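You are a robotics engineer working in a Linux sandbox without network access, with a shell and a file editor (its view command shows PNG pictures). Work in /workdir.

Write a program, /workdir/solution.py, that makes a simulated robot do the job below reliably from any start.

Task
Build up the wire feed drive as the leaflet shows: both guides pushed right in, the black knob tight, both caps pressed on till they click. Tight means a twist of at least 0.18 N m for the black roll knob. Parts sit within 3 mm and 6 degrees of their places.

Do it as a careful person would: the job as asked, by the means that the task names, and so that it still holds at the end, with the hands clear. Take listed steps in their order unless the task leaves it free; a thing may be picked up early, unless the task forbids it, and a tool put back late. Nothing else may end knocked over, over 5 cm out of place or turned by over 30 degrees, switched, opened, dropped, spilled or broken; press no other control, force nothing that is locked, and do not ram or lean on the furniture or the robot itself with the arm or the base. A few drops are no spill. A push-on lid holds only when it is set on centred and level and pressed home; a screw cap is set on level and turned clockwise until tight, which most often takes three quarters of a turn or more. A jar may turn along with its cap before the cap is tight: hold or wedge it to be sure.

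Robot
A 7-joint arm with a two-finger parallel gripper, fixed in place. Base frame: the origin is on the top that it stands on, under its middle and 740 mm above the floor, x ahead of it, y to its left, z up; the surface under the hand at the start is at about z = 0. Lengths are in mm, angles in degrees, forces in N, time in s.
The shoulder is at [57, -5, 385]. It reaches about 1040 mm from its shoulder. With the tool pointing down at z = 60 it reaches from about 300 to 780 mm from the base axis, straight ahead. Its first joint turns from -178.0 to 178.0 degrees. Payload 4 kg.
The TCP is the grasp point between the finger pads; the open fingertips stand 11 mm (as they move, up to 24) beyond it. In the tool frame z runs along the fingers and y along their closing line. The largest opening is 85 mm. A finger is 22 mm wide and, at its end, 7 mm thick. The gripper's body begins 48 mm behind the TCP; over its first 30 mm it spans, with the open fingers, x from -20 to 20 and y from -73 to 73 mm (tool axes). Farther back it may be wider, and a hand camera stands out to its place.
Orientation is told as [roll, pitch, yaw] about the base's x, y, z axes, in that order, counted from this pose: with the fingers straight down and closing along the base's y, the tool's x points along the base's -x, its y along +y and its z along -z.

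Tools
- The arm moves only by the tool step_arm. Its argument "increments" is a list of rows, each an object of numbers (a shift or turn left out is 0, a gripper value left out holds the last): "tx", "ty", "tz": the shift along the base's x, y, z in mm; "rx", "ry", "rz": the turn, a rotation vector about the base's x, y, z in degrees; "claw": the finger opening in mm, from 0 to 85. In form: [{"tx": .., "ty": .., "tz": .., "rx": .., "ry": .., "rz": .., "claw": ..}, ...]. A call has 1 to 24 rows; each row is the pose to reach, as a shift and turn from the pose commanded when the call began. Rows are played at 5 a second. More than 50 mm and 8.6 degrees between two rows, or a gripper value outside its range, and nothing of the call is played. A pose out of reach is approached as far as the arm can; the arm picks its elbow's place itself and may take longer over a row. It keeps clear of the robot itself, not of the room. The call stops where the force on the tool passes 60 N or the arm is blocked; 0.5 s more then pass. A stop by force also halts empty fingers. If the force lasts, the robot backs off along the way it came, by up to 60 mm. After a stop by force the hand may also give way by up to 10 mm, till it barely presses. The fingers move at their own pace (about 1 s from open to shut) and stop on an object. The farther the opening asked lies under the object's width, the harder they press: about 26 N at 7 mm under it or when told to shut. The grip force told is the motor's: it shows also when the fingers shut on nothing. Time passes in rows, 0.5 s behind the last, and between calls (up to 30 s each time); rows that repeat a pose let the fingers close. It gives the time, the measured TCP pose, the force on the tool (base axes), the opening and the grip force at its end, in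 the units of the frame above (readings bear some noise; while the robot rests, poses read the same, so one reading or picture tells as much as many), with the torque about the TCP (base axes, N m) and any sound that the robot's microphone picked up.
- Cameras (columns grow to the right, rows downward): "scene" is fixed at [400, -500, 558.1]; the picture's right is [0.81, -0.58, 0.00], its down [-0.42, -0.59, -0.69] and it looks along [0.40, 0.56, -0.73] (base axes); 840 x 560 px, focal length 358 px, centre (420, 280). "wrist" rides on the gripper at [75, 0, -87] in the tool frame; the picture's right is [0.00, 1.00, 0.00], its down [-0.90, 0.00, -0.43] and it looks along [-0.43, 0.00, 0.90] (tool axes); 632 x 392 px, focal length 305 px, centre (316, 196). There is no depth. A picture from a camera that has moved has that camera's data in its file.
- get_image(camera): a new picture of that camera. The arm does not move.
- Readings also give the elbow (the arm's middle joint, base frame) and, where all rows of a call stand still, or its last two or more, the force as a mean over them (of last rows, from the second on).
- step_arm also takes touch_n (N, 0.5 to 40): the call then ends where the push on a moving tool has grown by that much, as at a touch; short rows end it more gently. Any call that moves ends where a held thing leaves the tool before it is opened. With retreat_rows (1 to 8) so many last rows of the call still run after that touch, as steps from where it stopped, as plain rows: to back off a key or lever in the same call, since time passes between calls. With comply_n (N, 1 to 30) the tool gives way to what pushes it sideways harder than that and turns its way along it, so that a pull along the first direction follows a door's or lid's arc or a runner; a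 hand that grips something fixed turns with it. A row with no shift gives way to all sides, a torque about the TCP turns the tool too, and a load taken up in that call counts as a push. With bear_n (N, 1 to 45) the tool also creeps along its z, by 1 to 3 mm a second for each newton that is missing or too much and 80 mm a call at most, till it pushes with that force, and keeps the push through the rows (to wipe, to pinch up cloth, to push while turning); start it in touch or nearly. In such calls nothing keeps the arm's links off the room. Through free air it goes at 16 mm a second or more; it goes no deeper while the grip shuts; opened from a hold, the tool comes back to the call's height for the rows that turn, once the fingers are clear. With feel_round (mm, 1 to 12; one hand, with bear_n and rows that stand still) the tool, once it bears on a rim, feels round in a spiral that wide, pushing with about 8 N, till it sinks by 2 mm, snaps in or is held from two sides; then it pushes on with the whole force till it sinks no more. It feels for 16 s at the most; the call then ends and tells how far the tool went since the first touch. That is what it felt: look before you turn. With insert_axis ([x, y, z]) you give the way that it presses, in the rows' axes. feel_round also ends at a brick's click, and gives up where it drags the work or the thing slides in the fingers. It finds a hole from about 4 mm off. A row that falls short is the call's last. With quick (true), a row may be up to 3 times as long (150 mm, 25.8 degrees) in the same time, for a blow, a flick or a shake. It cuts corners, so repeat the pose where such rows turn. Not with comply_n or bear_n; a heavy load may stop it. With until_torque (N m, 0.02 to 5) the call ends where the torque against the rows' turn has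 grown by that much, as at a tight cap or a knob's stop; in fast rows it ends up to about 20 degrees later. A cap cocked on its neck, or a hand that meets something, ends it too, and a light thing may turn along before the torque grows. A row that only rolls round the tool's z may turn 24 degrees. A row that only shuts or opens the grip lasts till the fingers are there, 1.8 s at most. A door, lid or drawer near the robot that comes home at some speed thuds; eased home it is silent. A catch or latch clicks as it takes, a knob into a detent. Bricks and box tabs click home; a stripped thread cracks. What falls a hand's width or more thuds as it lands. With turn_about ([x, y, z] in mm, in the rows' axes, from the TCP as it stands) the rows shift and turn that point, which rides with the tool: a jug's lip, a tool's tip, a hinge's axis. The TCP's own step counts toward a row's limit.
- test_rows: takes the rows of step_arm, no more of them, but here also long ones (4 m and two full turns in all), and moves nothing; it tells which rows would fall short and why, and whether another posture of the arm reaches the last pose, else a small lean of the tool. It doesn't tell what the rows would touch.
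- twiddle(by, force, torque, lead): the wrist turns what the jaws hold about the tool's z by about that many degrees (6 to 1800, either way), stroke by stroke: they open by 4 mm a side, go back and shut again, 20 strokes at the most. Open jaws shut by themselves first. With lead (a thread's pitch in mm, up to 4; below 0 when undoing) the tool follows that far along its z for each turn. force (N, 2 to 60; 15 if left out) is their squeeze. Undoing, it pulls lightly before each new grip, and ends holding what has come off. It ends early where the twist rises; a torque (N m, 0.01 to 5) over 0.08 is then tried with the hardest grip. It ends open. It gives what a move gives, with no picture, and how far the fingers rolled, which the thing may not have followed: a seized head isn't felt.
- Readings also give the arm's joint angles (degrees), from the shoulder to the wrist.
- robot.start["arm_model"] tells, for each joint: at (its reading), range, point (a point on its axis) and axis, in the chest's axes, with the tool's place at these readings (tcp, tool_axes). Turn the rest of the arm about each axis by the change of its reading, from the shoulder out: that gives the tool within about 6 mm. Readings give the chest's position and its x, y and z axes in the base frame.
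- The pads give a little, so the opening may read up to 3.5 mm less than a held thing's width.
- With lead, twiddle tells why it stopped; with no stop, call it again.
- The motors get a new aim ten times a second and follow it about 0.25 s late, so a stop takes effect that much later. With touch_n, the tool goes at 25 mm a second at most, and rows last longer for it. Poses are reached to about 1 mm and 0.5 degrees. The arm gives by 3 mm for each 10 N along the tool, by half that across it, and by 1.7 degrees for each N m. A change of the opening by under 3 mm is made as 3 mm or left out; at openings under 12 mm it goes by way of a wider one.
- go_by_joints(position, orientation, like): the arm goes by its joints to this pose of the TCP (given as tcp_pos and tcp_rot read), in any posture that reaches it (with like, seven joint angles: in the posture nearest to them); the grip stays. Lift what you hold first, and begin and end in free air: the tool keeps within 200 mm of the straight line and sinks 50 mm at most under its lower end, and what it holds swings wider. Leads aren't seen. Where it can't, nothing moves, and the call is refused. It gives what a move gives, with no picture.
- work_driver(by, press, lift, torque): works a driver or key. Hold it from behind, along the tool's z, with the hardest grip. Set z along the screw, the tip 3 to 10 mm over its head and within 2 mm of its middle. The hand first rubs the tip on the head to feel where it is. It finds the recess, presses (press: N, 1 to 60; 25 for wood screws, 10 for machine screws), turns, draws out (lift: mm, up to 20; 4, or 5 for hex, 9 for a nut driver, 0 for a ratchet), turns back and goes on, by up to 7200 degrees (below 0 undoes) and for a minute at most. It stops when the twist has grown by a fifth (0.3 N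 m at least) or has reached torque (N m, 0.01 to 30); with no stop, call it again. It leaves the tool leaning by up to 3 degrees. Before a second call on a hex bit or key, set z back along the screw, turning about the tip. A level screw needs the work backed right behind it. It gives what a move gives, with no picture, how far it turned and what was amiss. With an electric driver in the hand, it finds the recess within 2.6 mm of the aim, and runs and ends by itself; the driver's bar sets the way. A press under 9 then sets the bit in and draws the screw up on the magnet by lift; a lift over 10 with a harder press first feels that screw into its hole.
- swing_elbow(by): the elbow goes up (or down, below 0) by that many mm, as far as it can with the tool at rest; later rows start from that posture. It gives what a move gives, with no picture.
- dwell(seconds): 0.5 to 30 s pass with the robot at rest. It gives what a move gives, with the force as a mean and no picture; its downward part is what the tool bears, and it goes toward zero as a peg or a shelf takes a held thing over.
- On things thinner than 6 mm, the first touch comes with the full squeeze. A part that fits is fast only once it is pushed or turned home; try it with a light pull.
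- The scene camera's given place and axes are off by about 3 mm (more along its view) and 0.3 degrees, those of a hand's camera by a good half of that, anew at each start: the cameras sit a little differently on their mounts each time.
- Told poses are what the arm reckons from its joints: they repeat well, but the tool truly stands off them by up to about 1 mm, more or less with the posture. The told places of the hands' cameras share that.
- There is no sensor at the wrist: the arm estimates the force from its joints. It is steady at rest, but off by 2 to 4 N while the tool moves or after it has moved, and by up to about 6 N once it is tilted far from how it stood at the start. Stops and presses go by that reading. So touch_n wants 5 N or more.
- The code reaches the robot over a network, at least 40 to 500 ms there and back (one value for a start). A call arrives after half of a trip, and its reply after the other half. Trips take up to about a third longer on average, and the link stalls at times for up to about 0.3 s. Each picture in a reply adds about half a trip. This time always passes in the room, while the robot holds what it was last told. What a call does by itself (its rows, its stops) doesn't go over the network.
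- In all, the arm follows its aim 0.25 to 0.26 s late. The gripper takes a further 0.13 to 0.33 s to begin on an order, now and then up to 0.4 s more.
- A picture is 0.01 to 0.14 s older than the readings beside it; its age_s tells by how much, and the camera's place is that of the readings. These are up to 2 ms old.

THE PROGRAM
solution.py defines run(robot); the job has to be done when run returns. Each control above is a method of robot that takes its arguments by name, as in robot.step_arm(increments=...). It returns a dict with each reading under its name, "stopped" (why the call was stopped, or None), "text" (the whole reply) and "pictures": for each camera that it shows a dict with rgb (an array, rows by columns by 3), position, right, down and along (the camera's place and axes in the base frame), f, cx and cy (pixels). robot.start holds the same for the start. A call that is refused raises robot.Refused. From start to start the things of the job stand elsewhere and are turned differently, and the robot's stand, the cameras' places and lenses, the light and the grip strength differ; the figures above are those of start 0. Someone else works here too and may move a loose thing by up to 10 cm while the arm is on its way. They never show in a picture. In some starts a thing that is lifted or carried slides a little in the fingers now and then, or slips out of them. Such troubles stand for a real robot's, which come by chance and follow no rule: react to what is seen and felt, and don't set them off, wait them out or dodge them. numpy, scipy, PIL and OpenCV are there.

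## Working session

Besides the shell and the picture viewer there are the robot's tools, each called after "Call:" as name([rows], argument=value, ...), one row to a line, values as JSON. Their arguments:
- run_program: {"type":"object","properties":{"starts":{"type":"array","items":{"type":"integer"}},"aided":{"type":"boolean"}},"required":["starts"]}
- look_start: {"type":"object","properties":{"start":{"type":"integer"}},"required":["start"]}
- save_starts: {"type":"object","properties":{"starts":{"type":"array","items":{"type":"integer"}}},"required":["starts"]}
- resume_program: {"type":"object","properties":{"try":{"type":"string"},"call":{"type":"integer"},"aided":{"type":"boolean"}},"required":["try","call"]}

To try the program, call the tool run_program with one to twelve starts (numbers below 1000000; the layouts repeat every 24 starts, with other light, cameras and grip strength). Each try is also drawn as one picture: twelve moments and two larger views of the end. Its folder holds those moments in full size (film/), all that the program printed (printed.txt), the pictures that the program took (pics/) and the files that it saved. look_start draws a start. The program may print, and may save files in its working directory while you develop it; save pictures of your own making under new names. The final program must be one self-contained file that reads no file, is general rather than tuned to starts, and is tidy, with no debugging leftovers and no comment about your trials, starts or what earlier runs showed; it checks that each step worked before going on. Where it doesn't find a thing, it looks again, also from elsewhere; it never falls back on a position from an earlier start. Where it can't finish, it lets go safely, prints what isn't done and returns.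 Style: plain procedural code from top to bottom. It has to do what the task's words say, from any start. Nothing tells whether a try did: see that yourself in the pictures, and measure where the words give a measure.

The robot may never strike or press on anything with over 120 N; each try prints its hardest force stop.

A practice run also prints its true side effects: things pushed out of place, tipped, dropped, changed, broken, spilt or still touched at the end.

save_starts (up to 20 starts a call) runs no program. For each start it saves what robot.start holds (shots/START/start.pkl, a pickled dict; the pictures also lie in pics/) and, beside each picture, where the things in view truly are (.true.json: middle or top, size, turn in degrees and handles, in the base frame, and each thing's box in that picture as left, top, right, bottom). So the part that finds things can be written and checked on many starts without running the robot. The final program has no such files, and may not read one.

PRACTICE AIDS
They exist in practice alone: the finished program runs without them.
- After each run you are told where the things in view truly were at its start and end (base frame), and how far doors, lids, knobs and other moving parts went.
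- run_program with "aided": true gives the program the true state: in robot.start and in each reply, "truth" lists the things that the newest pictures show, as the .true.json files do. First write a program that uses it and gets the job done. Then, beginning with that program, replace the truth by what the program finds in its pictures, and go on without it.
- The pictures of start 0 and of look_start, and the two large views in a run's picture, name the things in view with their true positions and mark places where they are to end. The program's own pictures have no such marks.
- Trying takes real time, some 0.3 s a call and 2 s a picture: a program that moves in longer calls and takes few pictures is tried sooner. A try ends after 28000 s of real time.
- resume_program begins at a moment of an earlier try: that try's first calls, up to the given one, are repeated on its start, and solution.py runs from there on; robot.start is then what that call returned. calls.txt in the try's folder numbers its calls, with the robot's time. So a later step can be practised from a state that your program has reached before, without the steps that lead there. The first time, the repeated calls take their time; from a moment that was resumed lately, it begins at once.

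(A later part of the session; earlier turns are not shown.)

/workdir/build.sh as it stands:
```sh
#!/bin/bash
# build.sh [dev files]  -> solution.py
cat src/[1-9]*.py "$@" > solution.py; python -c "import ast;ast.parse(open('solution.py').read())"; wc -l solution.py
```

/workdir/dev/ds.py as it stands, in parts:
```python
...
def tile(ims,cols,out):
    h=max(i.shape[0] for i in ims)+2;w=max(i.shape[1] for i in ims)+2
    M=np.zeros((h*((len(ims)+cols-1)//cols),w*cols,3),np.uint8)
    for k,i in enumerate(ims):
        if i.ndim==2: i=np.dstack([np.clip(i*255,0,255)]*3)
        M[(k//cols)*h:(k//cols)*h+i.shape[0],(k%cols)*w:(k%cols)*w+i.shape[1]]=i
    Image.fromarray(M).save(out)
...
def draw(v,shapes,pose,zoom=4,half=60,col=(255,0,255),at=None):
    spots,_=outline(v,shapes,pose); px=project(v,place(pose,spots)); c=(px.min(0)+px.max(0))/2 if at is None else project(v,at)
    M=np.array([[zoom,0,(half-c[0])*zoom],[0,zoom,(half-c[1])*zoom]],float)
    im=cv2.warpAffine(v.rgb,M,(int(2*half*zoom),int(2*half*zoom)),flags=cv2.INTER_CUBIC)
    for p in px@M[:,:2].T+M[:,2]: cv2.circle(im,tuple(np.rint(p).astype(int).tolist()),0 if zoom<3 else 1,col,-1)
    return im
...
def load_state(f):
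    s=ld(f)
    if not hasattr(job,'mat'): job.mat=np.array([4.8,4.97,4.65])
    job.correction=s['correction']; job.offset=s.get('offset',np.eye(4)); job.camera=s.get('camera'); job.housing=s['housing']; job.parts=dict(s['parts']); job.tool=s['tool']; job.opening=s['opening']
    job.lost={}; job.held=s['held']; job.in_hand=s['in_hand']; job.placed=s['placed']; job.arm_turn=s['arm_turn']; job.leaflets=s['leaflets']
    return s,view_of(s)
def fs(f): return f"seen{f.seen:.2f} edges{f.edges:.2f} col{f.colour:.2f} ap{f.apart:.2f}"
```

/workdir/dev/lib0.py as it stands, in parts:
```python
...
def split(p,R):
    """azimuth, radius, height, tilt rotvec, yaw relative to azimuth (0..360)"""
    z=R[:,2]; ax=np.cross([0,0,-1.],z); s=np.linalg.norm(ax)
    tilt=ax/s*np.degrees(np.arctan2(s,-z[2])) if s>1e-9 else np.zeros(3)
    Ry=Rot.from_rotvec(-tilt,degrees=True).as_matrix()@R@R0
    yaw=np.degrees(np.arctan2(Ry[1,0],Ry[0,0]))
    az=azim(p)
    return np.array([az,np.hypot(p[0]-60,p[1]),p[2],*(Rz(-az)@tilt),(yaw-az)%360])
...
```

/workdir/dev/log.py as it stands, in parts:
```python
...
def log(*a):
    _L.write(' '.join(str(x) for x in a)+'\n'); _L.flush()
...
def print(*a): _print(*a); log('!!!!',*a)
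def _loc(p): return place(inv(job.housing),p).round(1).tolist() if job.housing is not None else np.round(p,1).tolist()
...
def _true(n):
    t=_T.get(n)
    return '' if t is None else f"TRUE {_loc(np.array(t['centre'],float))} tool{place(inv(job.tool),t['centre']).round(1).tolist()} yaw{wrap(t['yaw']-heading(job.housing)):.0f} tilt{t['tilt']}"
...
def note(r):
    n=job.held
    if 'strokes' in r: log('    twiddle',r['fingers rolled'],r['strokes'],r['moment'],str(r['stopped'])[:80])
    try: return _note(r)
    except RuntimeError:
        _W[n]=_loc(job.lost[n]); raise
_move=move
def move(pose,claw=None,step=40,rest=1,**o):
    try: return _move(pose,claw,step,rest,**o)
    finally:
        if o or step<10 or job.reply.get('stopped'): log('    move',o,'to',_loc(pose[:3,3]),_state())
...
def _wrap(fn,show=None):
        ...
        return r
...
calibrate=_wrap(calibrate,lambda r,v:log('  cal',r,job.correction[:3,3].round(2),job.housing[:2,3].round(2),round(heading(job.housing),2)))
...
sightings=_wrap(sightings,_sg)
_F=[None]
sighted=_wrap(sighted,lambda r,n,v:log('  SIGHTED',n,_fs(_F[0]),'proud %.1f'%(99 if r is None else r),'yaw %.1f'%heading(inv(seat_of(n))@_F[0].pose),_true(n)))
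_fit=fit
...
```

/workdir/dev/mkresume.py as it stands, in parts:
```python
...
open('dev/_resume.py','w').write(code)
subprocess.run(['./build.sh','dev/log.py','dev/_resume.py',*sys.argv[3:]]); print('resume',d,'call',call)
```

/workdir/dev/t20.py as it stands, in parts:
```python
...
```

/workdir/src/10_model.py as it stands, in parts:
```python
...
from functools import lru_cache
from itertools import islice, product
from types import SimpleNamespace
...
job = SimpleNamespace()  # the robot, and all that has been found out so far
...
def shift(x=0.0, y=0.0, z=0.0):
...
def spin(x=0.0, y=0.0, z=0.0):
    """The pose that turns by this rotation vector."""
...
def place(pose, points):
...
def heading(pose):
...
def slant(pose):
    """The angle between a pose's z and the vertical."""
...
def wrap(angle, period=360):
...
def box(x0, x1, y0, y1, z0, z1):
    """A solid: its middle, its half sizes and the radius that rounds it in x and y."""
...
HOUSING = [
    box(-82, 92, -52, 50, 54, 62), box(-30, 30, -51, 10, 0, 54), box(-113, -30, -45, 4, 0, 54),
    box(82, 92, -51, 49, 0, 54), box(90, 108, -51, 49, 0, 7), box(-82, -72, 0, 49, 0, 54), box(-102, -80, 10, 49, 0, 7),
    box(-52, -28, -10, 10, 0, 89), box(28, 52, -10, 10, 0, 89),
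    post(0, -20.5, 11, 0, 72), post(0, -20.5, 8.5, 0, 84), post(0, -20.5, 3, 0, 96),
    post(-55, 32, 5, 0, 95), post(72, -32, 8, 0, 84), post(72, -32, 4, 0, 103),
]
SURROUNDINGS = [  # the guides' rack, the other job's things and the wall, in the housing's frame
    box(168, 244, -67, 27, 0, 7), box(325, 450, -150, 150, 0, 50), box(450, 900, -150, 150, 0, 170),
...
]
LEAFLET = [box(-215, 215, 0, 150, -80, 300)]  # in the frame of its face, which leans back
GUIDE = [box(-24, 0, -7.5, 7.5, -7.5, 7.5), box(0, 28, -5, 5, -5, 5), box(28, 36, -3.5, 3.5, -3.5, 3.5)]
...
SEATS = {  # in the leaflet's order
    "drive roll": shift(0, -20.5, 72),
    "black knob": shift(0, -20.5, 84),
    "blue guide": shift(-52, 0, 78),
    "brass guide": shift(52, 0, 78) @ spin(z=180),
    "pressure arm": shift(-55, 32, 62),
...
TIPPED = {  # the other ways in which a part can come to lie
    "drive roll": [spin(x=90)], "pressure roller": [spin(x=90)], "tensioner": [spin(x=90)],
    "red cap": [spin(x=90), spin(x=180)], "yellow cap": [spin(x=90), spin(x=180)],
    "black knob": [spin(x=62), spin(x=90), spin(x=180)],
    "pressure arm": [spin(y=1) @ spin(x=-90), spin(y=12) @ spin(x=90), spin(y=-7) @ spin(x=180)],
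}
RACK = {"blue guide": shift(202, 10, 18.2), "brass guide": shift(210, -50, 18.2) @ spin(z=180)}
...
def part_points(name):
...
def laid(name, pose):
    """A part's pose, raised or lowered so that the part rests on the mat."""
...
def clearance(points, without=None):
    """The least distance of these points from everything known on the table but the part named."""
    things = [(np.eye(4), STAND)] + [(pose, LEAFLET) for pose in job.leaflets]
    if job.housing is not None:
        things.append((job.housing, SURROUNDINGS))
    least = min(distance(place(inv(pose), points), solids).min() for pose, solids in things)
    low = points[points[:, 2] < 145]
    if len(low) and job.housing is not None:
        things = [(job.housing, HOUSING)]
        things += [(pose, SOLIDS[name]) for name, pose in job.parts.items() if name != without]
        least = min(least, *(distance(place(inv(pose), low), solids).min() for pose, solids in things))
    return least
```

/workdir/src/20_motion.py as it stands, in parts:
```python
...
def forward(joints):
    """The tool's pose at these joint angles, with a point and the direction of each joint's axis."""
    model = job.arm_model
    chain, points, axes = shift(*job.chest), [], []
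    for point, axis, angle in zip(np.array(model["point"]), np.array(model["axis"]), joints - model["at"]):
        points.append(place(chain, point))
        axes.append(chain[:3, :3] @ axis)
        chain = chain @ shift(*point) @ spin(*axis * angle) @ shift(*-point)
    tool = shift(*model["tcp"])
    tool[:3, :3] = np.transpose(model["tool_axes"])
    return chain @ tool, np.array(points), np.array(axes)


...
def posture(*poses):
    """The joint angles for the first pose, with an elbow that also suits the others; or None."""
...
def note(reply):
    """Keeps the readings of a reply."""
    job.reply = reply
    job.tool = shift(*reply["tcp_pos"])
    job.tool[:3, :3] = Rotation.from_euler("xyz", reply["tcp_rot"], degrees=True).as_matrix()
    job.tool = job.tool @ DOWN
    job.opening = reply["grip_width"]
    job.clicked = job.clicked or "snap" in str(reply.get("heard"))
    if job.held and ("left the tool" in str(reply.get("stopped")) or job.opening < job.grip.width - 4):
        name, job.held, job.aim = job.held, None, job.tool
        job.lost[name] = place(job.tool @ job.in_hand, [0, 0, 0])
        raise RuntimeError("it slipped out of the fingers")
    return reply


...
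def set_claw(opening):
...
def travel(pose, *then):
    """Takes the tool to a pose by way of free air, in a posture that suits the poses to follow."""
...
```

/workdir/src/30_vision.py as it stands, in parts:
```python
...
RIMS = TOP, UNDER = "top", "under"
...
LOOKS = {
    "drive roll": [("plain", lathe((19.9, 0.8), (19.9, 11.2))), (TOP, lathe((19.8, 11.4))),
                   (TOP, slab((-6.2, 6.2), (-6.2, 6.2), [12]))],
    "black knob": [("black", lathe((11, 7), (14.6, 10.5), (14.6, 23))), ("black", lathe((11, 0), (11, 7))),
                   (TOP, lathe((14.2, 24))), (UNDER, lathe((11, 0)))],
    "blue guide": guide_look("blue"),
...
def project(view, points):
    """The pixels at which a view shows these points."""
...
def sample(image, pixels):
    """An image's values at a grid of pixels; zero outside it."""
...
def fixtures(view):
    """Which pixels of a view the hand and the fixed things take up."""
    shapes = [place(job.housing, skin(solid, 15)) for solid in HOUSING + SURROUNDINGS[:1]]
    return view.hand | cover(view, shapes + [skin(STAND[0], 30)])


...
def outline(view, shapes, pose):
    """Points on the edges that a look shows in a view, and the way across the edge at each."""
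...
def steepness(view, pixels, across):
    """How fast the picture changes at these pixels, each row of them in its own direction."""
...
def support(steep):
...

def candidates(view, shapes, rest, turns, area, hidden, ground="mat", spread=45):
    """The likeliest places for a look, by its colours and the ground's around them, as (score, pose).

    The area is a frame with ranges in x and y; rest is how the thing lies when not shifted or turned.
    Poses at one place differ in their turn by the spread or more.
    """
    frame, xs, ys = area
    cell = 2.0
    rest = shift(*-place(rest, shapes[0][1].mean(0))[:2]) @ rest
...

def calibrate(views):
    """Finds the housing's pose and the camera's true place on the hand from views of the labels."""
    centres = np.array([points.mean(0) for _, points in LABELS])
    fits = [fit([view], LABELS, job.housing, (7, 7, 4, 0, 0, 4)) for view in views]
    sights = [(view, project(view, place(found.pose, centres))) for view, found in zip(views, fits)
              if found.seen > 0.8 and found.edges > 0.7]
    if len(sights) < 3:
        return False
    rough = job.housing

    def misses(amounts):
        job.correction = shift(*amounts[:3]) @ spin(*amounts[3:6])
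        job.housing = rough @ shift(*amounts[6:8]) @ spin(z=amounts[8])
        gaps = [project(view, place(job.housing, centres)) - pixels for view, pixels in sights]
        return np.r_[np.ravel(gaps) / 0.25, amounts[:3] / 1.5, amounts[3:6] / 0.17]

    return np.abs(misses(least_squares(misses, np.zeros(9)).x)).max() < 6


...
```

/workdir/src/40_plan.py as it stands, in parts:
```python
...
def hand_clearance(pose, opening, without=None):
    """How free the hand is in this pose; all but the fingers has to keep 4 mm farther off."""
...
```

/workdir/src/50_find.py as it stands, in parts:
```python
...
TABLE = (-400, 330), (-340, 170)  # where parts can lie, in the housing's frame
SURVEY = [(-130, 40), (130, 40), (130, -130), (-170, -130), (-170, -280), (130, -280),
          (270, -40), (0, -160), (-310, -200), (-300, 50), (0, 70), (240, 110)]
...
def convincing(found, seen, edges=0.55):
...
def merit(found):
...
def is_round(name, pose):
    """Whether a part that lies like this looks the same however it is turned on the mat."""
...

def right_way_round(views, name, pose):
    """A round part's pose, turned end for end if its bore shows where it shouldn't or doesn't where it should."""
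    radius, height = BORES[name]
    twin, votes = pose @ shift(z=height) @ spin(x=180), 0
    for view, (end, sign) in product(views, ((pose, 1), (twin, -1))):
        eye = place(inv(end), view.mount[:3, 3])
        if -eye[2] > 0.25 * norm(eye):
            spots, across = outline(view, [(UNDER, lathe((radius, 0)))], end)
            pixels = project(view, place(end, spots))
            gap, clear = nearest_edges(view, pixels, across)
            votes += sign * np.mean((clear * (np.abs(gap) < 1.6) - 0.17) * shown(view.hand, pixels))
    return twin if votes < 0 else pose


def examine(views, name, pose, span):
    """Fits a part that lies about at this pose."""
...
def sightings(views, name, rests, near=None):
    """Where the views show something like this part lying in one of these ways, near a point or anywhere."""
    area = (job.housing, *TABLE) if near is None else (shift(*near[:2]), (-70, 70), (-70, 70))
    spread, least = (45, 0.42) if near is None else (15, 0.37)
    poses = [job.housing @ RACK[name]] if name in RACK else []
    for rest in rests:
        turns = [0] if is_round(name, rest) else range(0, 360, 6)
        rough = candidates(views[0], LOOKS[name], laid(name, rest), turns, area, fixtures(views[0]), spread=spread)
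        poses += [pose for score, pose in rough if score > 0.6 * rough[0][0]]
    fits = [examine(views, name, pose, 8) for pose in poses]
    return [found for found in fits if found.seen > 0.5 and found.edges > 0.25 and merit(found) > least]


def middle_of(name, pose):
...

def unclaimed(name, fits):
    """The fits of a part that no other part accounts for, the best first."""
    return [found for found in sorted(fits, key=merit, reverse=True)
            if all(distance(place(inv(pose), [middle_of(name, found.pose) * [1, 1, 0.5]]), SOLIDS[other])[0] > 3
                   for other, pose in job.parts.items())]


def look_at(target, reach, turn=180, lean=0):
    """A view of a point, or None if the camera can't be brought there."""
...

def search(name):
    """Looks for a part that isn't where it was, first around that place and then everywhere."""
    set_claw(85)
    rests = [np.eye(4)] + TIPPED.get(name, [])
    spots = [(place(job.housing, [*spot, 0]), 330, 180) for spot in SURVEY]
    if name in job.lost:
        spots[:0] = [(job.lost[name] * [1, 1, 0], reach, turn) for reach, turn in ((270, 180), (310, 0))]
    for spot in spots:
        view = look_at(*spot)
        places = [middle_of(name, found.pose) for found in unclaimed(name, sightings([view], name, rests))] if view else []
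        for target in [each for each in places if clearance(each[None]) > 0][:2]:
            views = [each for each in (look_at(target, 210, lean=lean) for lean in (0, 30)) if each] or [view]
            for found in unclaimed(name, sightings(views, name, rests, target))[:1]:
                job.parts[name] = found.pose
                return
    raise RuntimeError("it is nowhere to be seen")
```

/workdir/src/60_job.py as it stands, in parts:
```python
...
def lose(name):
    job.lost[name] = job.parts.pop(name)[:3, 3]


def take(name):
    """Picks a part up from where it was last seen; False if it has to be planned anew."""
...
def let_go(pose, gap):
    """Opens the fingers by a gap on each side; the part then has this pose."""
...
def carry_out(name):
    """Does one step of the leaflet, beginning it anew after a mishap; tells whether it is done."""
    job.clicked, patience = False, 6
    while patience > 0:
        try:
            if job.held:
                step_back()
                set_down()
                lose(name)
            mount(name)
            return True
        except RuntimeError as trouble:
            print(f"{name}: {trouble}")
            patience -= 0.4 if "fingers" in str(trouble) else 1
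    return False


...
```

View /tmp/a.png

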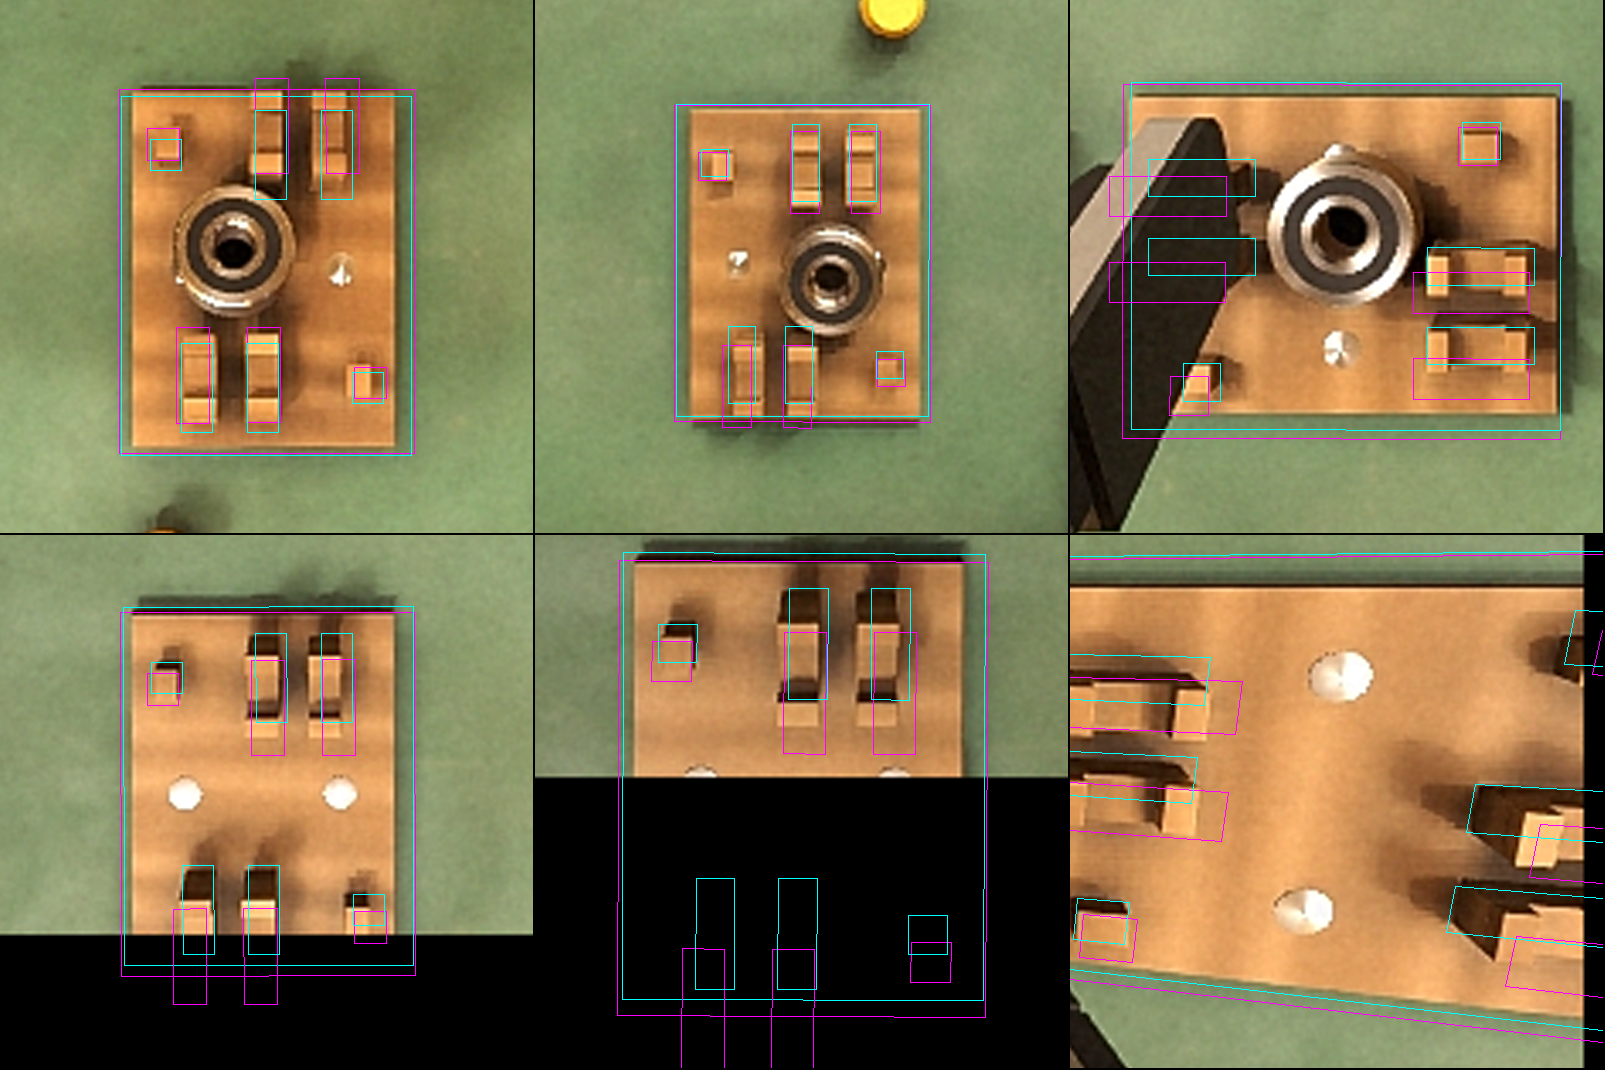

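```bash
cd /workdir && cp -r src src_028 && python - <<'E'
p='src/10_model.py'; s=open(p).read()
old=s[s.index("SURROUNDINGS = ["):s.index("LEAFLET = [")]
new='''CRADLES = [box(170, 240, -66, 26, 0, 4), box(201, 225, 0, 20, 0, 17), box(185, 209, -60, -40, 0, 17),
           box(176, 183, 7, 13, 0, 10), box(227, 234, -53, -47, 0, 10)]  # the guides' rack
SURROUNDINGS = [  # the other job's things and the wall
    box(325, 450, -150, 150, 0, 50), box(450, 900, -150, 150, 0, 170), box(-900, 900, 270, 900, 0, 2000),
]
'''
s=s.replace(old,new).replace("things = [(job.housing, HOUSING)]","things = [(job.housing, HOUSING + CRADLES)]")
open(p,'w').write(s)

p='src/30_vision.py'; s=open(p).read()
s=s.replace("for solid in HOUSING + SURROUNDINGS[:1]]","for solid in HOUSING + CRADLES]")
old=s[s.index("def candidates("):s.index("def calibrate(")]
new='''def candidates(view, shapes, rest, turns, area, hidden, ground, spread=45):
    """The likeliest poses for a look, by its colours and the ground's around them, or by its edges if there is no ground.

    The area is a frame with ranges in x and y; rest is how the thing lies when not shifted or turned.
    Poses at one place differ in their turn by the spread or more.  Each comes after its score.
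    """
    frame, xs, ys = area
    cell = 2.0 if ground else 1.25
    rest = shift(*-place(rest, shapes[0][1].mean(0))[:2]) @ rest
    bodies = [(colour, place(rest, points)) for colour, points in shapes if colour not in RIMS]
    reach = int(max(norm(points[:, :2], axis=1).max() for _, points in bodies) / cell) + 6
    patches = {colour: np.zeros((2 * reach + 1,) * 2, np.uint8) for colour in dict(bodies)}
    for colour, points in bodies:
        corners = np.rint((points[:, :2] / cell + reach) * 8).astype(np.int32)
        cv2.fillConvexPoly(patches[colour], cv2.convexHull(corners), 1, shift=3)
    if ground:
        outside = cv2.distanceTransform((sum(patches.values()) == 0).astype(np.uint8), cv2.DIST_L2, 5)
        patches[ground] = (outside > 0.9) & (outside < 3.6)

    ticks = [np.arange(low - reach * cell, high + reach * cell, cell) for low, high in (xs, ys)]
    grid = np.stack(np.meshgrid(*ticks, [bodies[0][1][:, 2].mean()]), axis=-1)[:, :, 0]
    pixels = project(view, place(frame, grid))
    seen = sample((~hidden).astype(np.float32), pixels)
    maps = {colour: sample((view.colours[colour] & ~hidden).astype(np.float32), pixels) for colour in patches}
    likely = (cv2.blur(maps[bodies[0][0]], (5, 5)) > 0.3) & (cv2.blur(maps.get(ground, seen), (25, 25)) > 0.03)
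    cells = np.flatnonzero(np.pad(likely[reach:-reach, reach:-reach], reach))
    places, scores, found = grid.reshape(-1, 3)[cells, :2], np.ones((len(turns), len(cells))), []
    for colour, patch in patches.items():
        spots = np.random.default_rng(0).permutation(np.argwhere(patch)[:, [1, 0, 0]] - reach)[:80]
        for score, turn in zip(scores, turns):
            probes = cells[:, None] + np.rint(place(spin(z=turn), spots)).astype(int) @ [1, seen.shape[1], 0]
            known = 0.1 + 0.9 * seen.take(probes).mean(1)
            score *= maps[colour].take(probes).mean(1) / np.maximum(known, 0.35 if colour == ground else 0.7)
    for score, turn in zip(scores, turns if len(cells) and not ground else []):
        pose = frame @ shift(*places.mean(0)) @ spin(z=turn) @ rest
        spots, across = (each[::1 + len(each) // 70] for each in outline(view, shapes, pose))
        pixels = project(view, place(pose, spots)[:, None] + (places - places.mean(0)) @ frame[:3, :2].T)
        score *= support(steepness(view, pixels, across)).mean(0)
    while len(found) < 270 / spread and scores.max(initial=0) > 0.2:
        turn, index = np.unravel_index(np.argmax(scores), scores.shape)
        found.append((scores.max(), frame @ shift(*places[index]) @ spin(z=turns[turn]) @ rest))
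        scores[np.ix_(np.abs(wrap(np.array(turns) - turns[turn])) < spread, norm(places - places[index], axis=1) < 20)] = 0
    return found


'''
s=s.replace(old,new); open(p,'w').write(s)

p='src/50_find.py'; s=open(p).read()
s=s.replace('''SURVEY = [''','''SHELVES = [(4, (175, 235), (-62, 22)), (62, (-82, 92), (-52, 50))]  # the rack's base and the housing's plate
SURVEY = [''',1)
s=s.replace("turns, area, fixtures(views[0]), spread=spread)",'turns, area, fixtures(views[0]), "mat", spread)')
old=s[s.index("def search("):]
new='''def close_views(target):
    return [view for view in (look_at(target, 210, lean=lean) for lean in (0, 30)) if view]


def found_on_mat(name, rests, spots):
    """Looks at these spots, and then closer at whatever might be the part; yields the poses that stand the test."""
    for spot in spots:
        view = look_at(*spot)
        places = [middle_of(name, found.pose) for found in unclaimed(name, sightings([view], name, rests))] if view else []
        for target in [each for each in places if clearance(each[None]) > 0][:2]:
            fits = unclaimed(name, sightings(close_views(target) or [view], name, rests, target))
            yield from [found.pose for found in fits if clearance(middle_of(name, found.pose)[None]) > 0][:1]


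def found_on_shelves(name, rests):
    """The same on the rack and on the housing's plate."""
    for height, xs, ys in SHELVES:
        area, fits = (job.housing @ shift(z=height), xs, ys), []
        views = close_views(place(area[0], [np.mean(xs), np.mean(ys), 0]))
        for view, rest in product(views, rests):
            turns = [0] if is_round(name, rest) else range(0, 360, 5)
            fits += [examine(views, name, pose, 4) for _, pose in candidates(view, LOOKS[name], laid(name, rest), turns, area, view.hand, None)
                     if clearance(place(pose, part_points(name))) > -4]
        yield from [found.pose for found in sorted(fits, key=merit, reverse=True) if convincing(found, 0.6, 0.5)][:1]


def search(name):
    """Looks for a part that isn't where it was: first around that place, then on the fixed things, then everywhere.

    A place at which the hand has twice come away empty is taken only if there is no other.
    """
    set_claw(85)
    rests, misses, doubtful = [np.eye(4)] + TIPPED.get(name, []), job.lost.get(name, []), None
    near = [(miss * [1, 1, 0], reach, turn) for miss in misses[-1:] for reach, turn in ((270, 180), (310, 0))]
    far = [(place(job.housing, [*spot, 0]), 330) for spot in SURVEY]
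    for pose in chain(found_on_mat(name, rests, near), found_on_shelves(name, rests), found_on_mat(name, rests, far)):
        if sum(norm(miss - pose[:3, 3]) < 6 for miss in misses) < 2:
            return pose
        doubtful = pose
    if doubtful is None:
        raise RuntimeError("it is nowhere to be seen")
    return doubtful


'''
s=s.replace(old,new); open(p,'w').write(s)
p='src/10_model.py'; s=open(p).read(); s=s.replace("import islice, product","import chain, islice, product"); open(p,'w').write(s)
p='src/20_motion.py'; s=open(p).read()
s=s.replace("job.lost[name] = place(job.tool @ job.in_hand, [0, 0, 0])","job.lost.setdefault(name, []).append((job.tool @ job.in_hand)[:3, 3])")
s=s.replace("chain, points, axes =","frame, points, axes =").replace("place(chain, point)","place(frame, point)").replace("chain[:3, :3] @ axis","frame[:3, :3] @ axis").replace("chain = chain @","frame = frame @").replace("return chain @ tool","return frame @ tool")
open(p,'w').write(s)
p='src/60_job.py'; s=open(p).read()
s=s.replace("job.lost[name] = job.parts.pop(name)[:3, 3]","job.lost.setdefault(name, []).append(job.parts.pop(name)[:3, 3])")
s=s.replace("            search(name)\n","            job.parts[name] = search(name)\n")
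s=s.replace('''patience -= 0.4 if "fingers" in str(trouble) else 1''','''patience -= 0.4 if "slipped" in str(trouble) else 1''')
open(p,'w').write(s)
p='dev/log.py'; s=open(p).read(); s=s.replace("_loc(job.lost[n])","_loc(job.lost[n][-1])"); open(p,'w').write(s)
E
grep -n "chain" src/*.py; grep -n "job.lost" src/*.py dev/fake.py dev/t20.py dev/t18.py
cat > dev/t25.py <<'E'
# shelves: D=dir N=name P="a,b" S=0|1
d,n=os.environ['D'],os.environ['N']; ims=[]
for grp in os.environ['P'].split():
    vs=[load_state(f'{d}/p{int(k):03d}.pkl')[1] for k in grp.split(',')]
    job.lost={n:[0]}; height,xs,ys=SHELVES[int(os.environ['S'])]; area=(job.housing@shift(z=height),xs,ys); fits=[]; t=time.time()
    for v,rest in product(vs,[np.eye(4)]+TIPPED.get(n,[])):
        turns=[0] if is_round(n,rest) else range(0,360,5)
        for sc,p in candidates(v,LOOKS[n],laid(n,rest),turns,area,v.hand,None):
            f=examine(vs,n,p,4); f.sc=sc; f.cl=clearance(place(p,part_points(n))); fits.append(f)
    fits.sort(key=merit,reverse=True); print(grp,'%.1fs'%(time.time()-t),len(fits))
    for f in fits[:6]: print('    ',place(inv(job.housing),middle_of(n,f.pose)).round(1),'slant%.0f head%.0f'%(slant(f.pose),heading(inv(job.housing)@f.pose)),'sc%.2f cl%.1f'%(f.sc,f.cl),fs(f),'merit%.2f'%merit(f))
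    for v in vs:
        if fits: ims.append(draw(v,LOOKS[n],fits[0].pose,3,int(os.environ.get('H',45))))
tile(ims,5,'/tmp/a.png')
E
D=runs/028_start54 N="pressure roller" P="50,51 53,54" S=0 ./mk.sh dev/t25.py;D=runs/028_start54 N="pressure roller" P="50,51 53,54" S=1 ./mk.sh dev/t25.py
```

```text
src/10_model.py:7:from itertools import chain, islice, product
src/50_find.py:195:    for pose in chain(found_on_mat(name, rests, near), found_on_shelves(name, rests), found_on_mat(name, rests, far)):
src/20_motion.py:61:        job.lost.setdefault(name, []).append((job.tool @ job.in_hand)[:3, 3])
src/50_find.py:102:    if name in BORES and name in job.lost and (name != "black knob" or is_round(name, pose)):
src/50_find.py:192:    rests, misses, doubtful = [np.eye(4)] + TIPPED.get(name, []), job.lost.get(name, []), None
src/60_job.py:10:    job.lost.setdefault(name, []).append(job.parts.pop(name)[:3, 3])
src/60_job.py:28:    if found.seen < 0.25 or found.edges < (0.3 if name in job.lost else 0.5) or merit(found) < 0.3:
src/60_job.py:332:    job.housing, job.leaflets, job.survey, job.parts, job.lost, job.placed = None, [], [], {}, {}, []
dev/fake.py:37:    job.lost={}; job.placed=[]; job.arm_turn=0; job.survey=[]
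50,51 5.5s 24
     [197.7 -17.1  10. ] slant0 head0 sc0.88 cl0.0 seen1.00 edges0.81 col0.99 ap0.00 merit0.40
     [197.7 -17.1  10. ] slant0 head0 sc0.87 cl0.0 seen1.00 edges0.81 col0.99 ap0.00 merit0.40
     [224.3   9.4  10. ] slant0 head0 sc0.43 cl-7.0 seen1.00 edges0.31 col0.95 ap0.50 merit0.39
     [223.1 -52.3  10. ] slant0 head0 sc0.42 cl-2.0 seen1.00 edges0.31 col0.98 ap0.46 merit0.38
     [197.5 -20.1  18.7] slant90 head-178 sc0.79 cl0.0 seen1.00 edges0.65 col0.99 ap0.00 merit0.32
     [195.5   8.8  10. ] slant0 head0 sc0.54 cl-7.0 seen1.00 edges0.40 col0.98 ap0.26 merit0.32
53,54 7.1s 24
     [197.3 -17.4  10. ] slant0 head0 sc0.87 cl0.0 seen1.00 edges0.85 col0.99 ap0.02 merit0.43
     [197.3 -17.4  10. ] slant0 head0 sc0.89 cl0.0 seen1.00 edges0.85 col0.99 ap0.02 merit0.43
     [183.9  21.   18.7] slant90 head-180 sc0.79 cl0.0 seen1.00 edges0.57 col0.71 ap0.59 merit0.41
     [187.8  11.8  10. ] slant0 head0 sc0.46 cl-1.8 seen1.00 edges0.26 col0.97 ap0.37 merit0.30
     [204.1   5.   18.7] slant90 head90 sc0.76 cl-7.3 seen1.00 edges0.58 col0.96 ap0.03 merit0.29
     [220.   12.5  10. ] slant0 head0 sc0.44 cl-6.1 seen1.00 edges0.25 col0.95 ap0.36 merit0.29
50,51 7.3s 24
     [ 88.7 -50.3  76.7] slant90 head-2 sc0.65 cl0.0 seen0.73 edges0.55 col0.98 ap0.37 merit0.45
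     [ 47.6 -13.   76.7] slant90 head152 sc0.71 cl-9.3 seen0.80 edges0.53 col0.96 ap0.16 merit0.33
     [ 18.2 -50.4  76.7] slant90 head-2 sc0.70 cl0.0 seen0.94 edges0.53 col1.00 ap0.12 merit0.33
     [ 55.4 -51.8  76.7] slant90 head-6 sc0.64 cl0.0 seen1.00 edges0.50 col0.99 ap0.14 merit0.32
     [ 19.4 -11.3  76.7] slant90 head152 sc0.69 cl-4.6 seen0.92 edges0.61 col0.99 ap0.03 merit0.32
     [  5.1 -16.3  76.7] slant90 head-71 sc0.77 cl-9.4 seen0.69 edges0.60 col1.00 ap0.02 merit0.31
53,54 8.0s 24
     [-18.3   8.5  76.7] slant90 head-13 sc0.79 cl-4.2 seen0.40 edges0.59 col0.94 ap0.36 merit0.31
     [71.1 16.4 76.7] slant90 head-172 sc0.66 cl-0.2 seen1.00 edges0.42 col0.99 ap0.15 merit0.28
     [-2.4 25.8 76.7] slant90 head-106 sc0.72 cl-4.2 seen0.43 edges0.47 col0.99 ap0.31 merit0.28
     [-18.2   8.6  76.7] slant90 head168 sc0.79 cl-4.4 seen0.39 edges0.49 col0.95 ap0.36 merit0.28
     [71.5 46.4 76.7] slant90 head-2 sc0.62 cl-0.5 seen0.94 edges0.37 col0.86 ap0.26 merit0.28
     [61.3 14.7 76.7] slant90 head-7 sc0.68 cl0.0 seen0.95 edges0.32 col0.96 ap0.24 merit0.27
```

```bash
cd /workdir && python - <<'E'
p='src/50_find.py'; s=open(p).read()
old=s[s.index("def found_on_mat("):]
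new='''def found_on_mat(name, rests, spots):
    """Looks at these spots and then closer at whatever might be the part; yields poses, each after the trust in it."""
    for spot in spots:
        view = look_at(*spot)
        fits = unclaimed(name, sightings([view], name, rests)) if view else []
        for target in [middle_of(name, found.pose) for found in fits if in_the_open(name, found.pose)][:2]:
            fits = unclaimed(name, sightings(close_views(target) or [view], name, rests, target))
            yield from [(1, found.pose) for found in fits if in_the_open(name, found.pose)][:1]


def found_on_shelves(name, rests):
    """The same on the rack and on the housing's plate, where only its edges give a part away."""
    for height, xs, ys in SHELVES:
        area, fits = (job.housing @ shift(z=height), xs, ys), []
        views = close_views(place(area[0], [np.mean(xs), np.mean(ys), 0]))
        for view, rest in product(views, rests):
            rough = candidates(view, LOOKS[name], laid(name, rest), turns_of(name, rest), area, view.hand, None)
            fits += [examine(views, name, pose, 4) for _, pose in rough if clearance(place(pose, part_points(name))) > -4]
        yield from sorted(((found.edges * found.colour - 0.25, found.pose) for found in fits if convincing(found, 0.6, 0.45)),
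                          key=lambda each: -each[0])


def search(name):
    """Finds a part that isn't where it was: first around that place, then on the fixed things, then anywhere.

    A place is trusted less for each time that the hand has come away from it empty.
    """
    set_claw(85)
    rests, misses, best = [np.eye(4)] + TIPPED.get(name, []), job.lost.get(name, []), (0, None)
    near = [(miss * [1, 1, 0], reach, turn) for miss in misses[-1:] for reach, turn in ((270, 180), (310, 0))]
    far = [(place(job.housing, [*spot, 0]), 330) for spot in SURVEY]
    for trust, pose in chain(found_on_mat(name, rests, near), found_on_shelves(name, rests), found_on_mat(name, rests, far)):
        trust /= 2 ** sum(norm(miss - pose[:3, 3]) < 6 for miss in misses)
        if trust > best[0]:
            best = trust, pose
        if trust > 0.42:
            break
    if best[1] is None:
        raise RuntimeError("it is nowhere to be seen")
    return best[1]


'''
s=s.replace(old,new)
s=s.replace('''def right_way_round(''','''def turns_of(name, rest):
    return [0] if is_round(name, rest) else range(0, 360, 6)


def right_way_round(''')
s=s.replace('''        turns = [0] if is_round(name, rest) else range(0, 360, 6)
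        rough = candidates(views[0], LOOKS[name], laid(name, rest), turns, area, fixtures(views[0]), "mat", spread)
''','''        rough = candidates(views[0], LOOKS[name], laid(name, rest), turns_of(name, rest), area, hidden, "mat", spread)
''')
s=s.replace('''    poses = [job.housing @ RACK[name]] if name in RACK else []
''','''    poses, hidden = [job.housing @ RACK[name]] if name in RACK else [], fixtures(views[0])
''')
s=s.replace('''def unclaimed(''','''def in_the_open(name, pose):
    return clearance(middle_of(name, pose)[None]) > 0


def unclaimed(''')
open(p,'w').write(s)
E
cat > dev/stage.py <<'E'

# ---- practice only: each part is first left gently on the rack or the plate
_fetch=fetch; _staged=set(); _rng=np.random.default_rng(int(time.time()))
def fetch(name):
    _fetch(name)
    if name in _staged or name not in _WHICH: return
    _staged.add(name)
    for _ in range(300):
        k=int(_rng.random()<_PLATE); h,xs,ys=SHELVES[k]
        P=job.housing@shift(_rng.uniform(*xs),_rng.uniform(*ys),h)@spin(z=_rng.uniform(0,360))@laid(name,np.eye(4))
        while clearance(place(P,part_points(name)))<0 or hand_clearance(P@inv(job.in_hand),round(job.opening)+10)<0.5: P=shift(z=1)@P
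        T=P@inv(job.in_hand)
        if P[2,3]<h+_HIGH and posture(shift(z=45)@T,T) is not None: break
    else: return
    travel(shift(z=45)@T,T); move(T,step=4,touch_n=6); log('STAGED',name,_loc(P[:3,3]),round(heading(inv(job.housing)@P)))
    let_go(P,5); _W[name]=_loc(P[:3,3]); job.parts[name]=shift(z=30)@P; lose(name)
    raise RuntimeError('staged, as if slipped')
_mountS=mount
_carry=carry_out
def carry_out(name):
    ok=_carry(name)
    log('RESULT',name,ok)
    return ok
_WHICH=list(SEATS); _PLATE=0.5; _HIGH=28
E
./build.sh dev/log.py dev/stage.py
cat > dev/rec.sh <<'E'
#!/bin/bash
for d in runs/$1*; do echo "== $d"; grep -E "STAGED|DROPPED|!!!!|RESULT.*False|FOUND|END" $d/log.txt | grep -v "staged, as" | sed 's/tool\[[^]]*\]//' | cut -c1-150 | uniq -c | cut -c5- | head -${2:-40}; done
E
chmod +x dev/rec.sh; python - <<'E'
p='/workdir/dev/log.py'; s=open(p).read()
s=s.replace("_F=[None]\n","""search=_wrap(search,lambda r,n:log('  FOUND',n,_loc(middle_of(n,r)),'slant%.0f'%slant(r),'p%03d'%_N[0]))
def _shelves(n,rests,_f=found_on_shelves):
    for t,p in _f(n,rests):
        log('  shelf',n,'%.2f'%t,_loc(middle_of(n,p)),'slant%.0f'%slant(p),_true(n)); yield t,p
found_on_shelves=_shelves
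_F=[None]
""")
open(p,'w').write(s)
E
./build.sh dev/log.py dev/stage.py; python -c "import solution"; rm -f log.txt
```

```text
1566 solution.py
1571 solution.py
```

Call:
run_program(starts=[49,51,52,57], aided=true)

```text
start 49: the program ran to its end; ended at 1387 s after 332 calls; force stops 0; side effects: none; picture: runs/029_start49/film.png
truly, at the start (base frame, mm): square-bored drive roll middle [817.0, -197.0, 6.0], turned 43.0 degrees; pressure arm middle [611.0, -54.0, 20.0], turned -174.0 degrees; pressure roller middle [371.0, -156.0, 6.0], turned 84.0 degrees; blue inlet guide middle [313.0, -305.0, 18.0], turned 90.0 degrees; brass outlet guide middle [317.0, -245.0, 18.0], turned -90.0 degrees; orange-knobbed tensioner middle [797.0, -311.0, 10.0], turned -121.0 degrees; black roll knob middle [687.0, -257.0, 12.0], turned -48.0 degrees; red pivot cap middle [299.0, -167.0, 8.0], turned -169.0 degrees; yellow axle cap middle [442.0, -111.0, 8.0], turned 24.0 degrees
truly, at the end (base frame, mm): square-bored drive roll middle [308.0, -260.0, 22.0], turned 26.0 degrees; pressure arm middle [611.0, -54.0, 20.0], turned -174.0 degrees; pressure roller middle [371.0, -156.0, 6.0], turned 84.0 degrees; blue inlet guide middle [313.0, -305.0, 18.0], turned 90.0 degrees; brass outlet guide middle [317.0, -245.0, 18.0], turned -92.0 degrees; orange-knobbed tensioner middle [797.0, -311.0, 10.0], turned -121.0 degrees; black roll knob middle [687.0, -257.0, 12.0], turned -48.0 degrees; red pivot cap middle [299.0, -167.0, 8.0], turned -169.0 degrees; yellow axle cap middle [442.0, -111.0, 8.0], turned 24.0 degrees; feed drive leaflet middle [623.0, -500.0, 133.0], turned 179.0 degrees; light switch rocker middle [600.0, -636.0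, 453.0], turned to 7.0 degrees (shut -7.0, open 7.0); door lever middle [1061.0, -672.0, 281.0], turned to -0.0 degrees (shut 0.0, open 40.0)
truly, parts that move: light switch rocker turns from -7 (shut) to 7 (open) degrees: 7 at the start, 7 to 7 on the way, 7 at the end; door lever turns from 0 (shut) to 40 (open) degrees: -0 at the start, -0 to -0 on the way, -0 at the end
drive roll: staged, as if slipped
drive roll: the fingers can't get at it
drive roll: it is nowhere to be seen
drive roll: it is nowhere to be seen
drive roll: it is nowhere to be seen
drive roll: it is nowhere to be seen
drive roll: the fingers can't get at it
Not done: drive roll, black knob, blue guide, brass guide, pressure arm, red cap, pressure roller, yellow cap, tensioner.

start 51: the program ran to its end; ended at 2098 s after 398 calls; force stops 0; side effects: none; picture: runs/029_start51/film.png
truly, at the start (base frame, mm): square-bored drive roll middle [661.0, 426.0, 6.0], turned -55.0 degrees; pressure arm middle [763.0, 343.0, 20.0], turned 80.0 degrees; pressure roller middle [606.0, 322.0, 6.0], turned 98.0 degrees; blue inlet guide middle [437.0, 6.0, 18.0], turned 135.0 degrees; brass outlet guide middle [397.0, 51.0, 18.0], turned -45.0 degrees; orange-knobbed tensioner middle [534.0, 393.0, 10.0], turned 148.0 degrees; black roll knob middle [472.0, 215.0, 12.0], turned -101.0 degrees; red pivot cap middle [405.0, 230.0, 8.0], turned -114.0 degrees; yellow axle cap middle [372.0, 193.0, 8.0], turned 156.0 degrees; feed drive leaflet middle [712.0, -23.0, 133.0], turned -135.0 degrees; torch leaflet middle [335.0, -363.0, 133.0], turned -135.0 degrees; light switch rocker middle [874.0, -25.0, 453.0], turned to 7.0 degrees (shut -7.0, open 7.0); red tray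 middle [269.0, -85.0, 12.0], turned -135.0 degrees
truly, at the end (base frame, mm): square-bored drive roll middle [401.0, 34.0, 22.0], turned 74.0 degrees; pressure arm middle [763.0, 343.0, 20.0], turned 80.0 degrees; pressure roller middle [606.0, 322.0, 6.0], turned 98.0 degrees; blue inlet guide middle [437.0, 6.0, 18.0], turned 135.0 degrees; brass outlet guide middle [397.0, 51.0, 18.0], turned -47.0 degrees; orange-knobbed tensioner middle [534.0, 393.0, 10.0], turned 148.0 degrees; black roll knob middle [472.0, 215.0, 12.0], turned -101.0 degrees; red pivot cap middle [405.0, 230.0, 8.0], turned -114.0 degrees; yellow axle cap middle [372.0, 193.0, 8.0], turned 156.0 degrees; feed drive leaflet middle [712.0, -23.0, 133.0], turned -135.0 degrees; red tray middle [269.0, -85.0, 12.0], turned -135.0 degrees; torch leaflet middle [335.0, -363.0, 133.0], turned -135.0 degrees; light switch rocker middle [874.0, -25.0, 453.0], turned to 7.0 degrees (shut -7.0, open 7.0)
truly, parts that move: light switch rocker turns from -7 (shut) to 7 (open) degrees: 7 at the start, 7 to 7 on the way, 7 at the end; door lever turns from 0 (shut) to 40 (open) degrees: -0 at the start, -0 to -0 on the way, -0 at the end
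drive roll: it slipped out of the fingers
drive roll: staged, as if slipped
drive roll: the fingers can't get at it
drive roll: the fingers can't get at it
drive roll: the fingers can't get at it
drive roll: the fingers can't get at it
drive roll: the fingers can't get at it
drive roll: the fingers can't get at it
Not done: drive roll, black knob, blue guide, brass guide, pressure arm, red cap, pressure roller, yellow cap, tensioner.

start 52: the program ran to its end; ended at 8014 s after 2957 calls; force stops 0; side effects: none; picture: runs/029_start52/film.png
truly, at the start (base frame, mm): square-bored drive roll middle [376.0, 514.0, 6.0], turned 107.0 degrees; pressure arm middle [183.0, 566.0, 20.0], turned 18.0 degrees; pressure roller middle [271.0, 486.0, 6.0], turned -33.0 degrees; blue inlet guide middle [355.0, 163.0, 18.0], turned -180.0 degrees; brass outlet guide middle [295.0, 167.0, 18.0], turned 0.0 degrees; orange-knobbed tensioner middle [385.0, 638.0, 10.0], turned 178.0 degrees; black roll knob middle [217.0, 401.0, 12.0], turned 121.0 degrees; red pivot cap middle [185.0, 307.0, 8.0], turned 128.0 degrees; yellow axle cap middle [247.0, 353.0, 8.0], turned 3.0 degrees; light switch rocker middle [685.0, 450.0, 453.0], turned to 7.0 degrees (shut -7.0, open 7.0); feed drive leaflet middle [530.0, 405.0, 133.0], turned -89.0 degrees
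truly, at the end (base frame, mm): square-bored drive roll middle [324.0, 370.0, 78.0], turned 90.0 degrees; pressure arm middle [183.0, 566.0, 20.0], turned 18.0 degrees; pressure roller middle [271.0, 486.0, 6.0], turned -33.0 degrees; blue inlet guide middle [345.0, 416.0, 78.0], turned 1.0 degrees; brass outlet guide middle [311.0, 189.0, 12.0], turned -153.0 degrees; orange-knobbed tensioner middle [385.0, 638.0, 10.0], turned 178.0 degrees; black roll knob middle [324.0, 370.0, 96.0], turned -39.0 degrees; red pivot cap middle [185.0, 307.0, 8.0], turned 128.0 degrees; yellow axle cap middle [247.0, 353.0, 8.0], turned 3.0 degrees; red tray middle [300.0, -20.0, 12.0], turned -90.0 degrees; feed drive leaflet middle [530.0, 405.0, 133.0], turned -89.0 degrees; cream swirl ring middle [205.0, -60.0, 8.0], turned -90.0 degrees; copper torch nozzle middle [205.0, -125.0, 13.0], turned -90.0 degrees; torch leaflet middle [544.0, -170.0, 133.0], turned -90.0 degrees
truly, parts that move: light switch rocker turns from -7 (shut) to 7 (open) degrees: 7 at the start, 7 to 7 on the way, 7 at the end
drive roll: staged, as if slipped
black knob: staged, as if slipped
blue guide: staged, as if slipped
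brass guide: staged, as if slipped
brass guide: no grip on it suits its seat
brass guide: no grip on it suits its seat
brass guide: no grip on it suits its seat
brass guide: no grip on it suits its seat
brass guide: no grip on it suits its seat
brass guide: no grip on it suits its seat
Not done: brass guide, pressure arm, red cap, pressure roller, yellow cap, tensioner.

start 57: the program ran to its end; ended at 550 s after 174 calls; force stops 0; side effects: none; picture: runs/029_start57/film.png
truly, at the start (base frame, mm): square-bored drive roll middle [209.0, 338.0, 6.0], turned 164.0 degrees; pressure arm middle [275.0, 589.0, 20.0], turned -89.0 degrees; pressure roller middle [407.0, 321.0, 6.0], turned -60.0 degrees; blue inlet guide middle [355.0, 263.0, 18.0], turned -180.0 degrees; brass outlet guide middle [295.0, 267.0, 18.0], turned 0.0 degrees; orange-knobbed tensioner middle [390.0, 724.0, 10.0], turned 130.0 degrees; black roll knob middle [146.0, 466.0, 12.0], turned -55.0 degrees; red pivot cap middle [253.0, 461.0, 8.0], turned -49.0 degrees; yellow axle cap middle [248.0, 396.0, 8.0], turned 144.0 degrees; feed drive leaflet middle [566.0, 465.0, 133.0], turned -91.0 degrees; red tray middle [300.0, 80.0, 12.0], turned -90.0 degrees; cream swirl ring middle [205.0, 40.0, 8.0], turned -90.0 degrees
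truly, at the end (base frame, mm): square-bored drive roll middle [324.0, 470.0, 78.0], turned 0.0 degrees; pressure arm middle [275.0, 589.0, 20.0], turned -89.0 degrees; pressure roller middle [407.0, 321.0, 6.0], turned -60.0 degrees; blue inlet guide middle [355.0, 263.0, 18.0], turned 1.0 degrees; brass outlet guide middle [295.0, 267.0, 18.0], turned 178.0 degrees; black roll knob middle [322.0, 247.0, 19.0], turned -94.0 degrees; red pivot cap middle [253.0, 461.0, 8.0], turned -49.0 degrees; yellow axle cap middle [248.0, 396.0, 8.0], turned 144.0 degrees; red tray middle [300.0, 80.0, 12.0], turned -90.0 degrees; cream swirl ring middle [205.0, 40.0, 8.0], turned -90.0 degrees; feed drive leaflet middle [577.0, 483.0, 133.0], turned -91.0 degrees; copper torch nozzle middle [205.0, -25.0, 13.0], turned -90.0 degrees; torch leaflet middle [544.0, -70.0, 133.0], turned -90.0 degrees; brass retaining cap middle [205.0, -100.0, 19.0], turned 90.0 degrees
truly, parts that move: light switch rocker turns from -7 (shut) to 7 (open) degrees: 7 at the start, 7 to 7 on the way, 7 at the end
drive roll: staged, as if slipped
black knob: staged, as if slipped
black knob: the arm refused a move: it found no way there; nothing moved
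black knob: the arm refused a move: it found no way there; nothing moved
black knob: the arm refused a move: it found no way there; nothing moved
black knob: the arm refused a move: it found no way there; nothing moved
black knob: the arm refused a move: it found no way there; nothing moved
black knob: the arm refused a move: it found no way there; nothing moved
Not done: black knob, blue guide, brass guide, pressure arm, red cap, pressure roller, yellow cap, tensioner.
```

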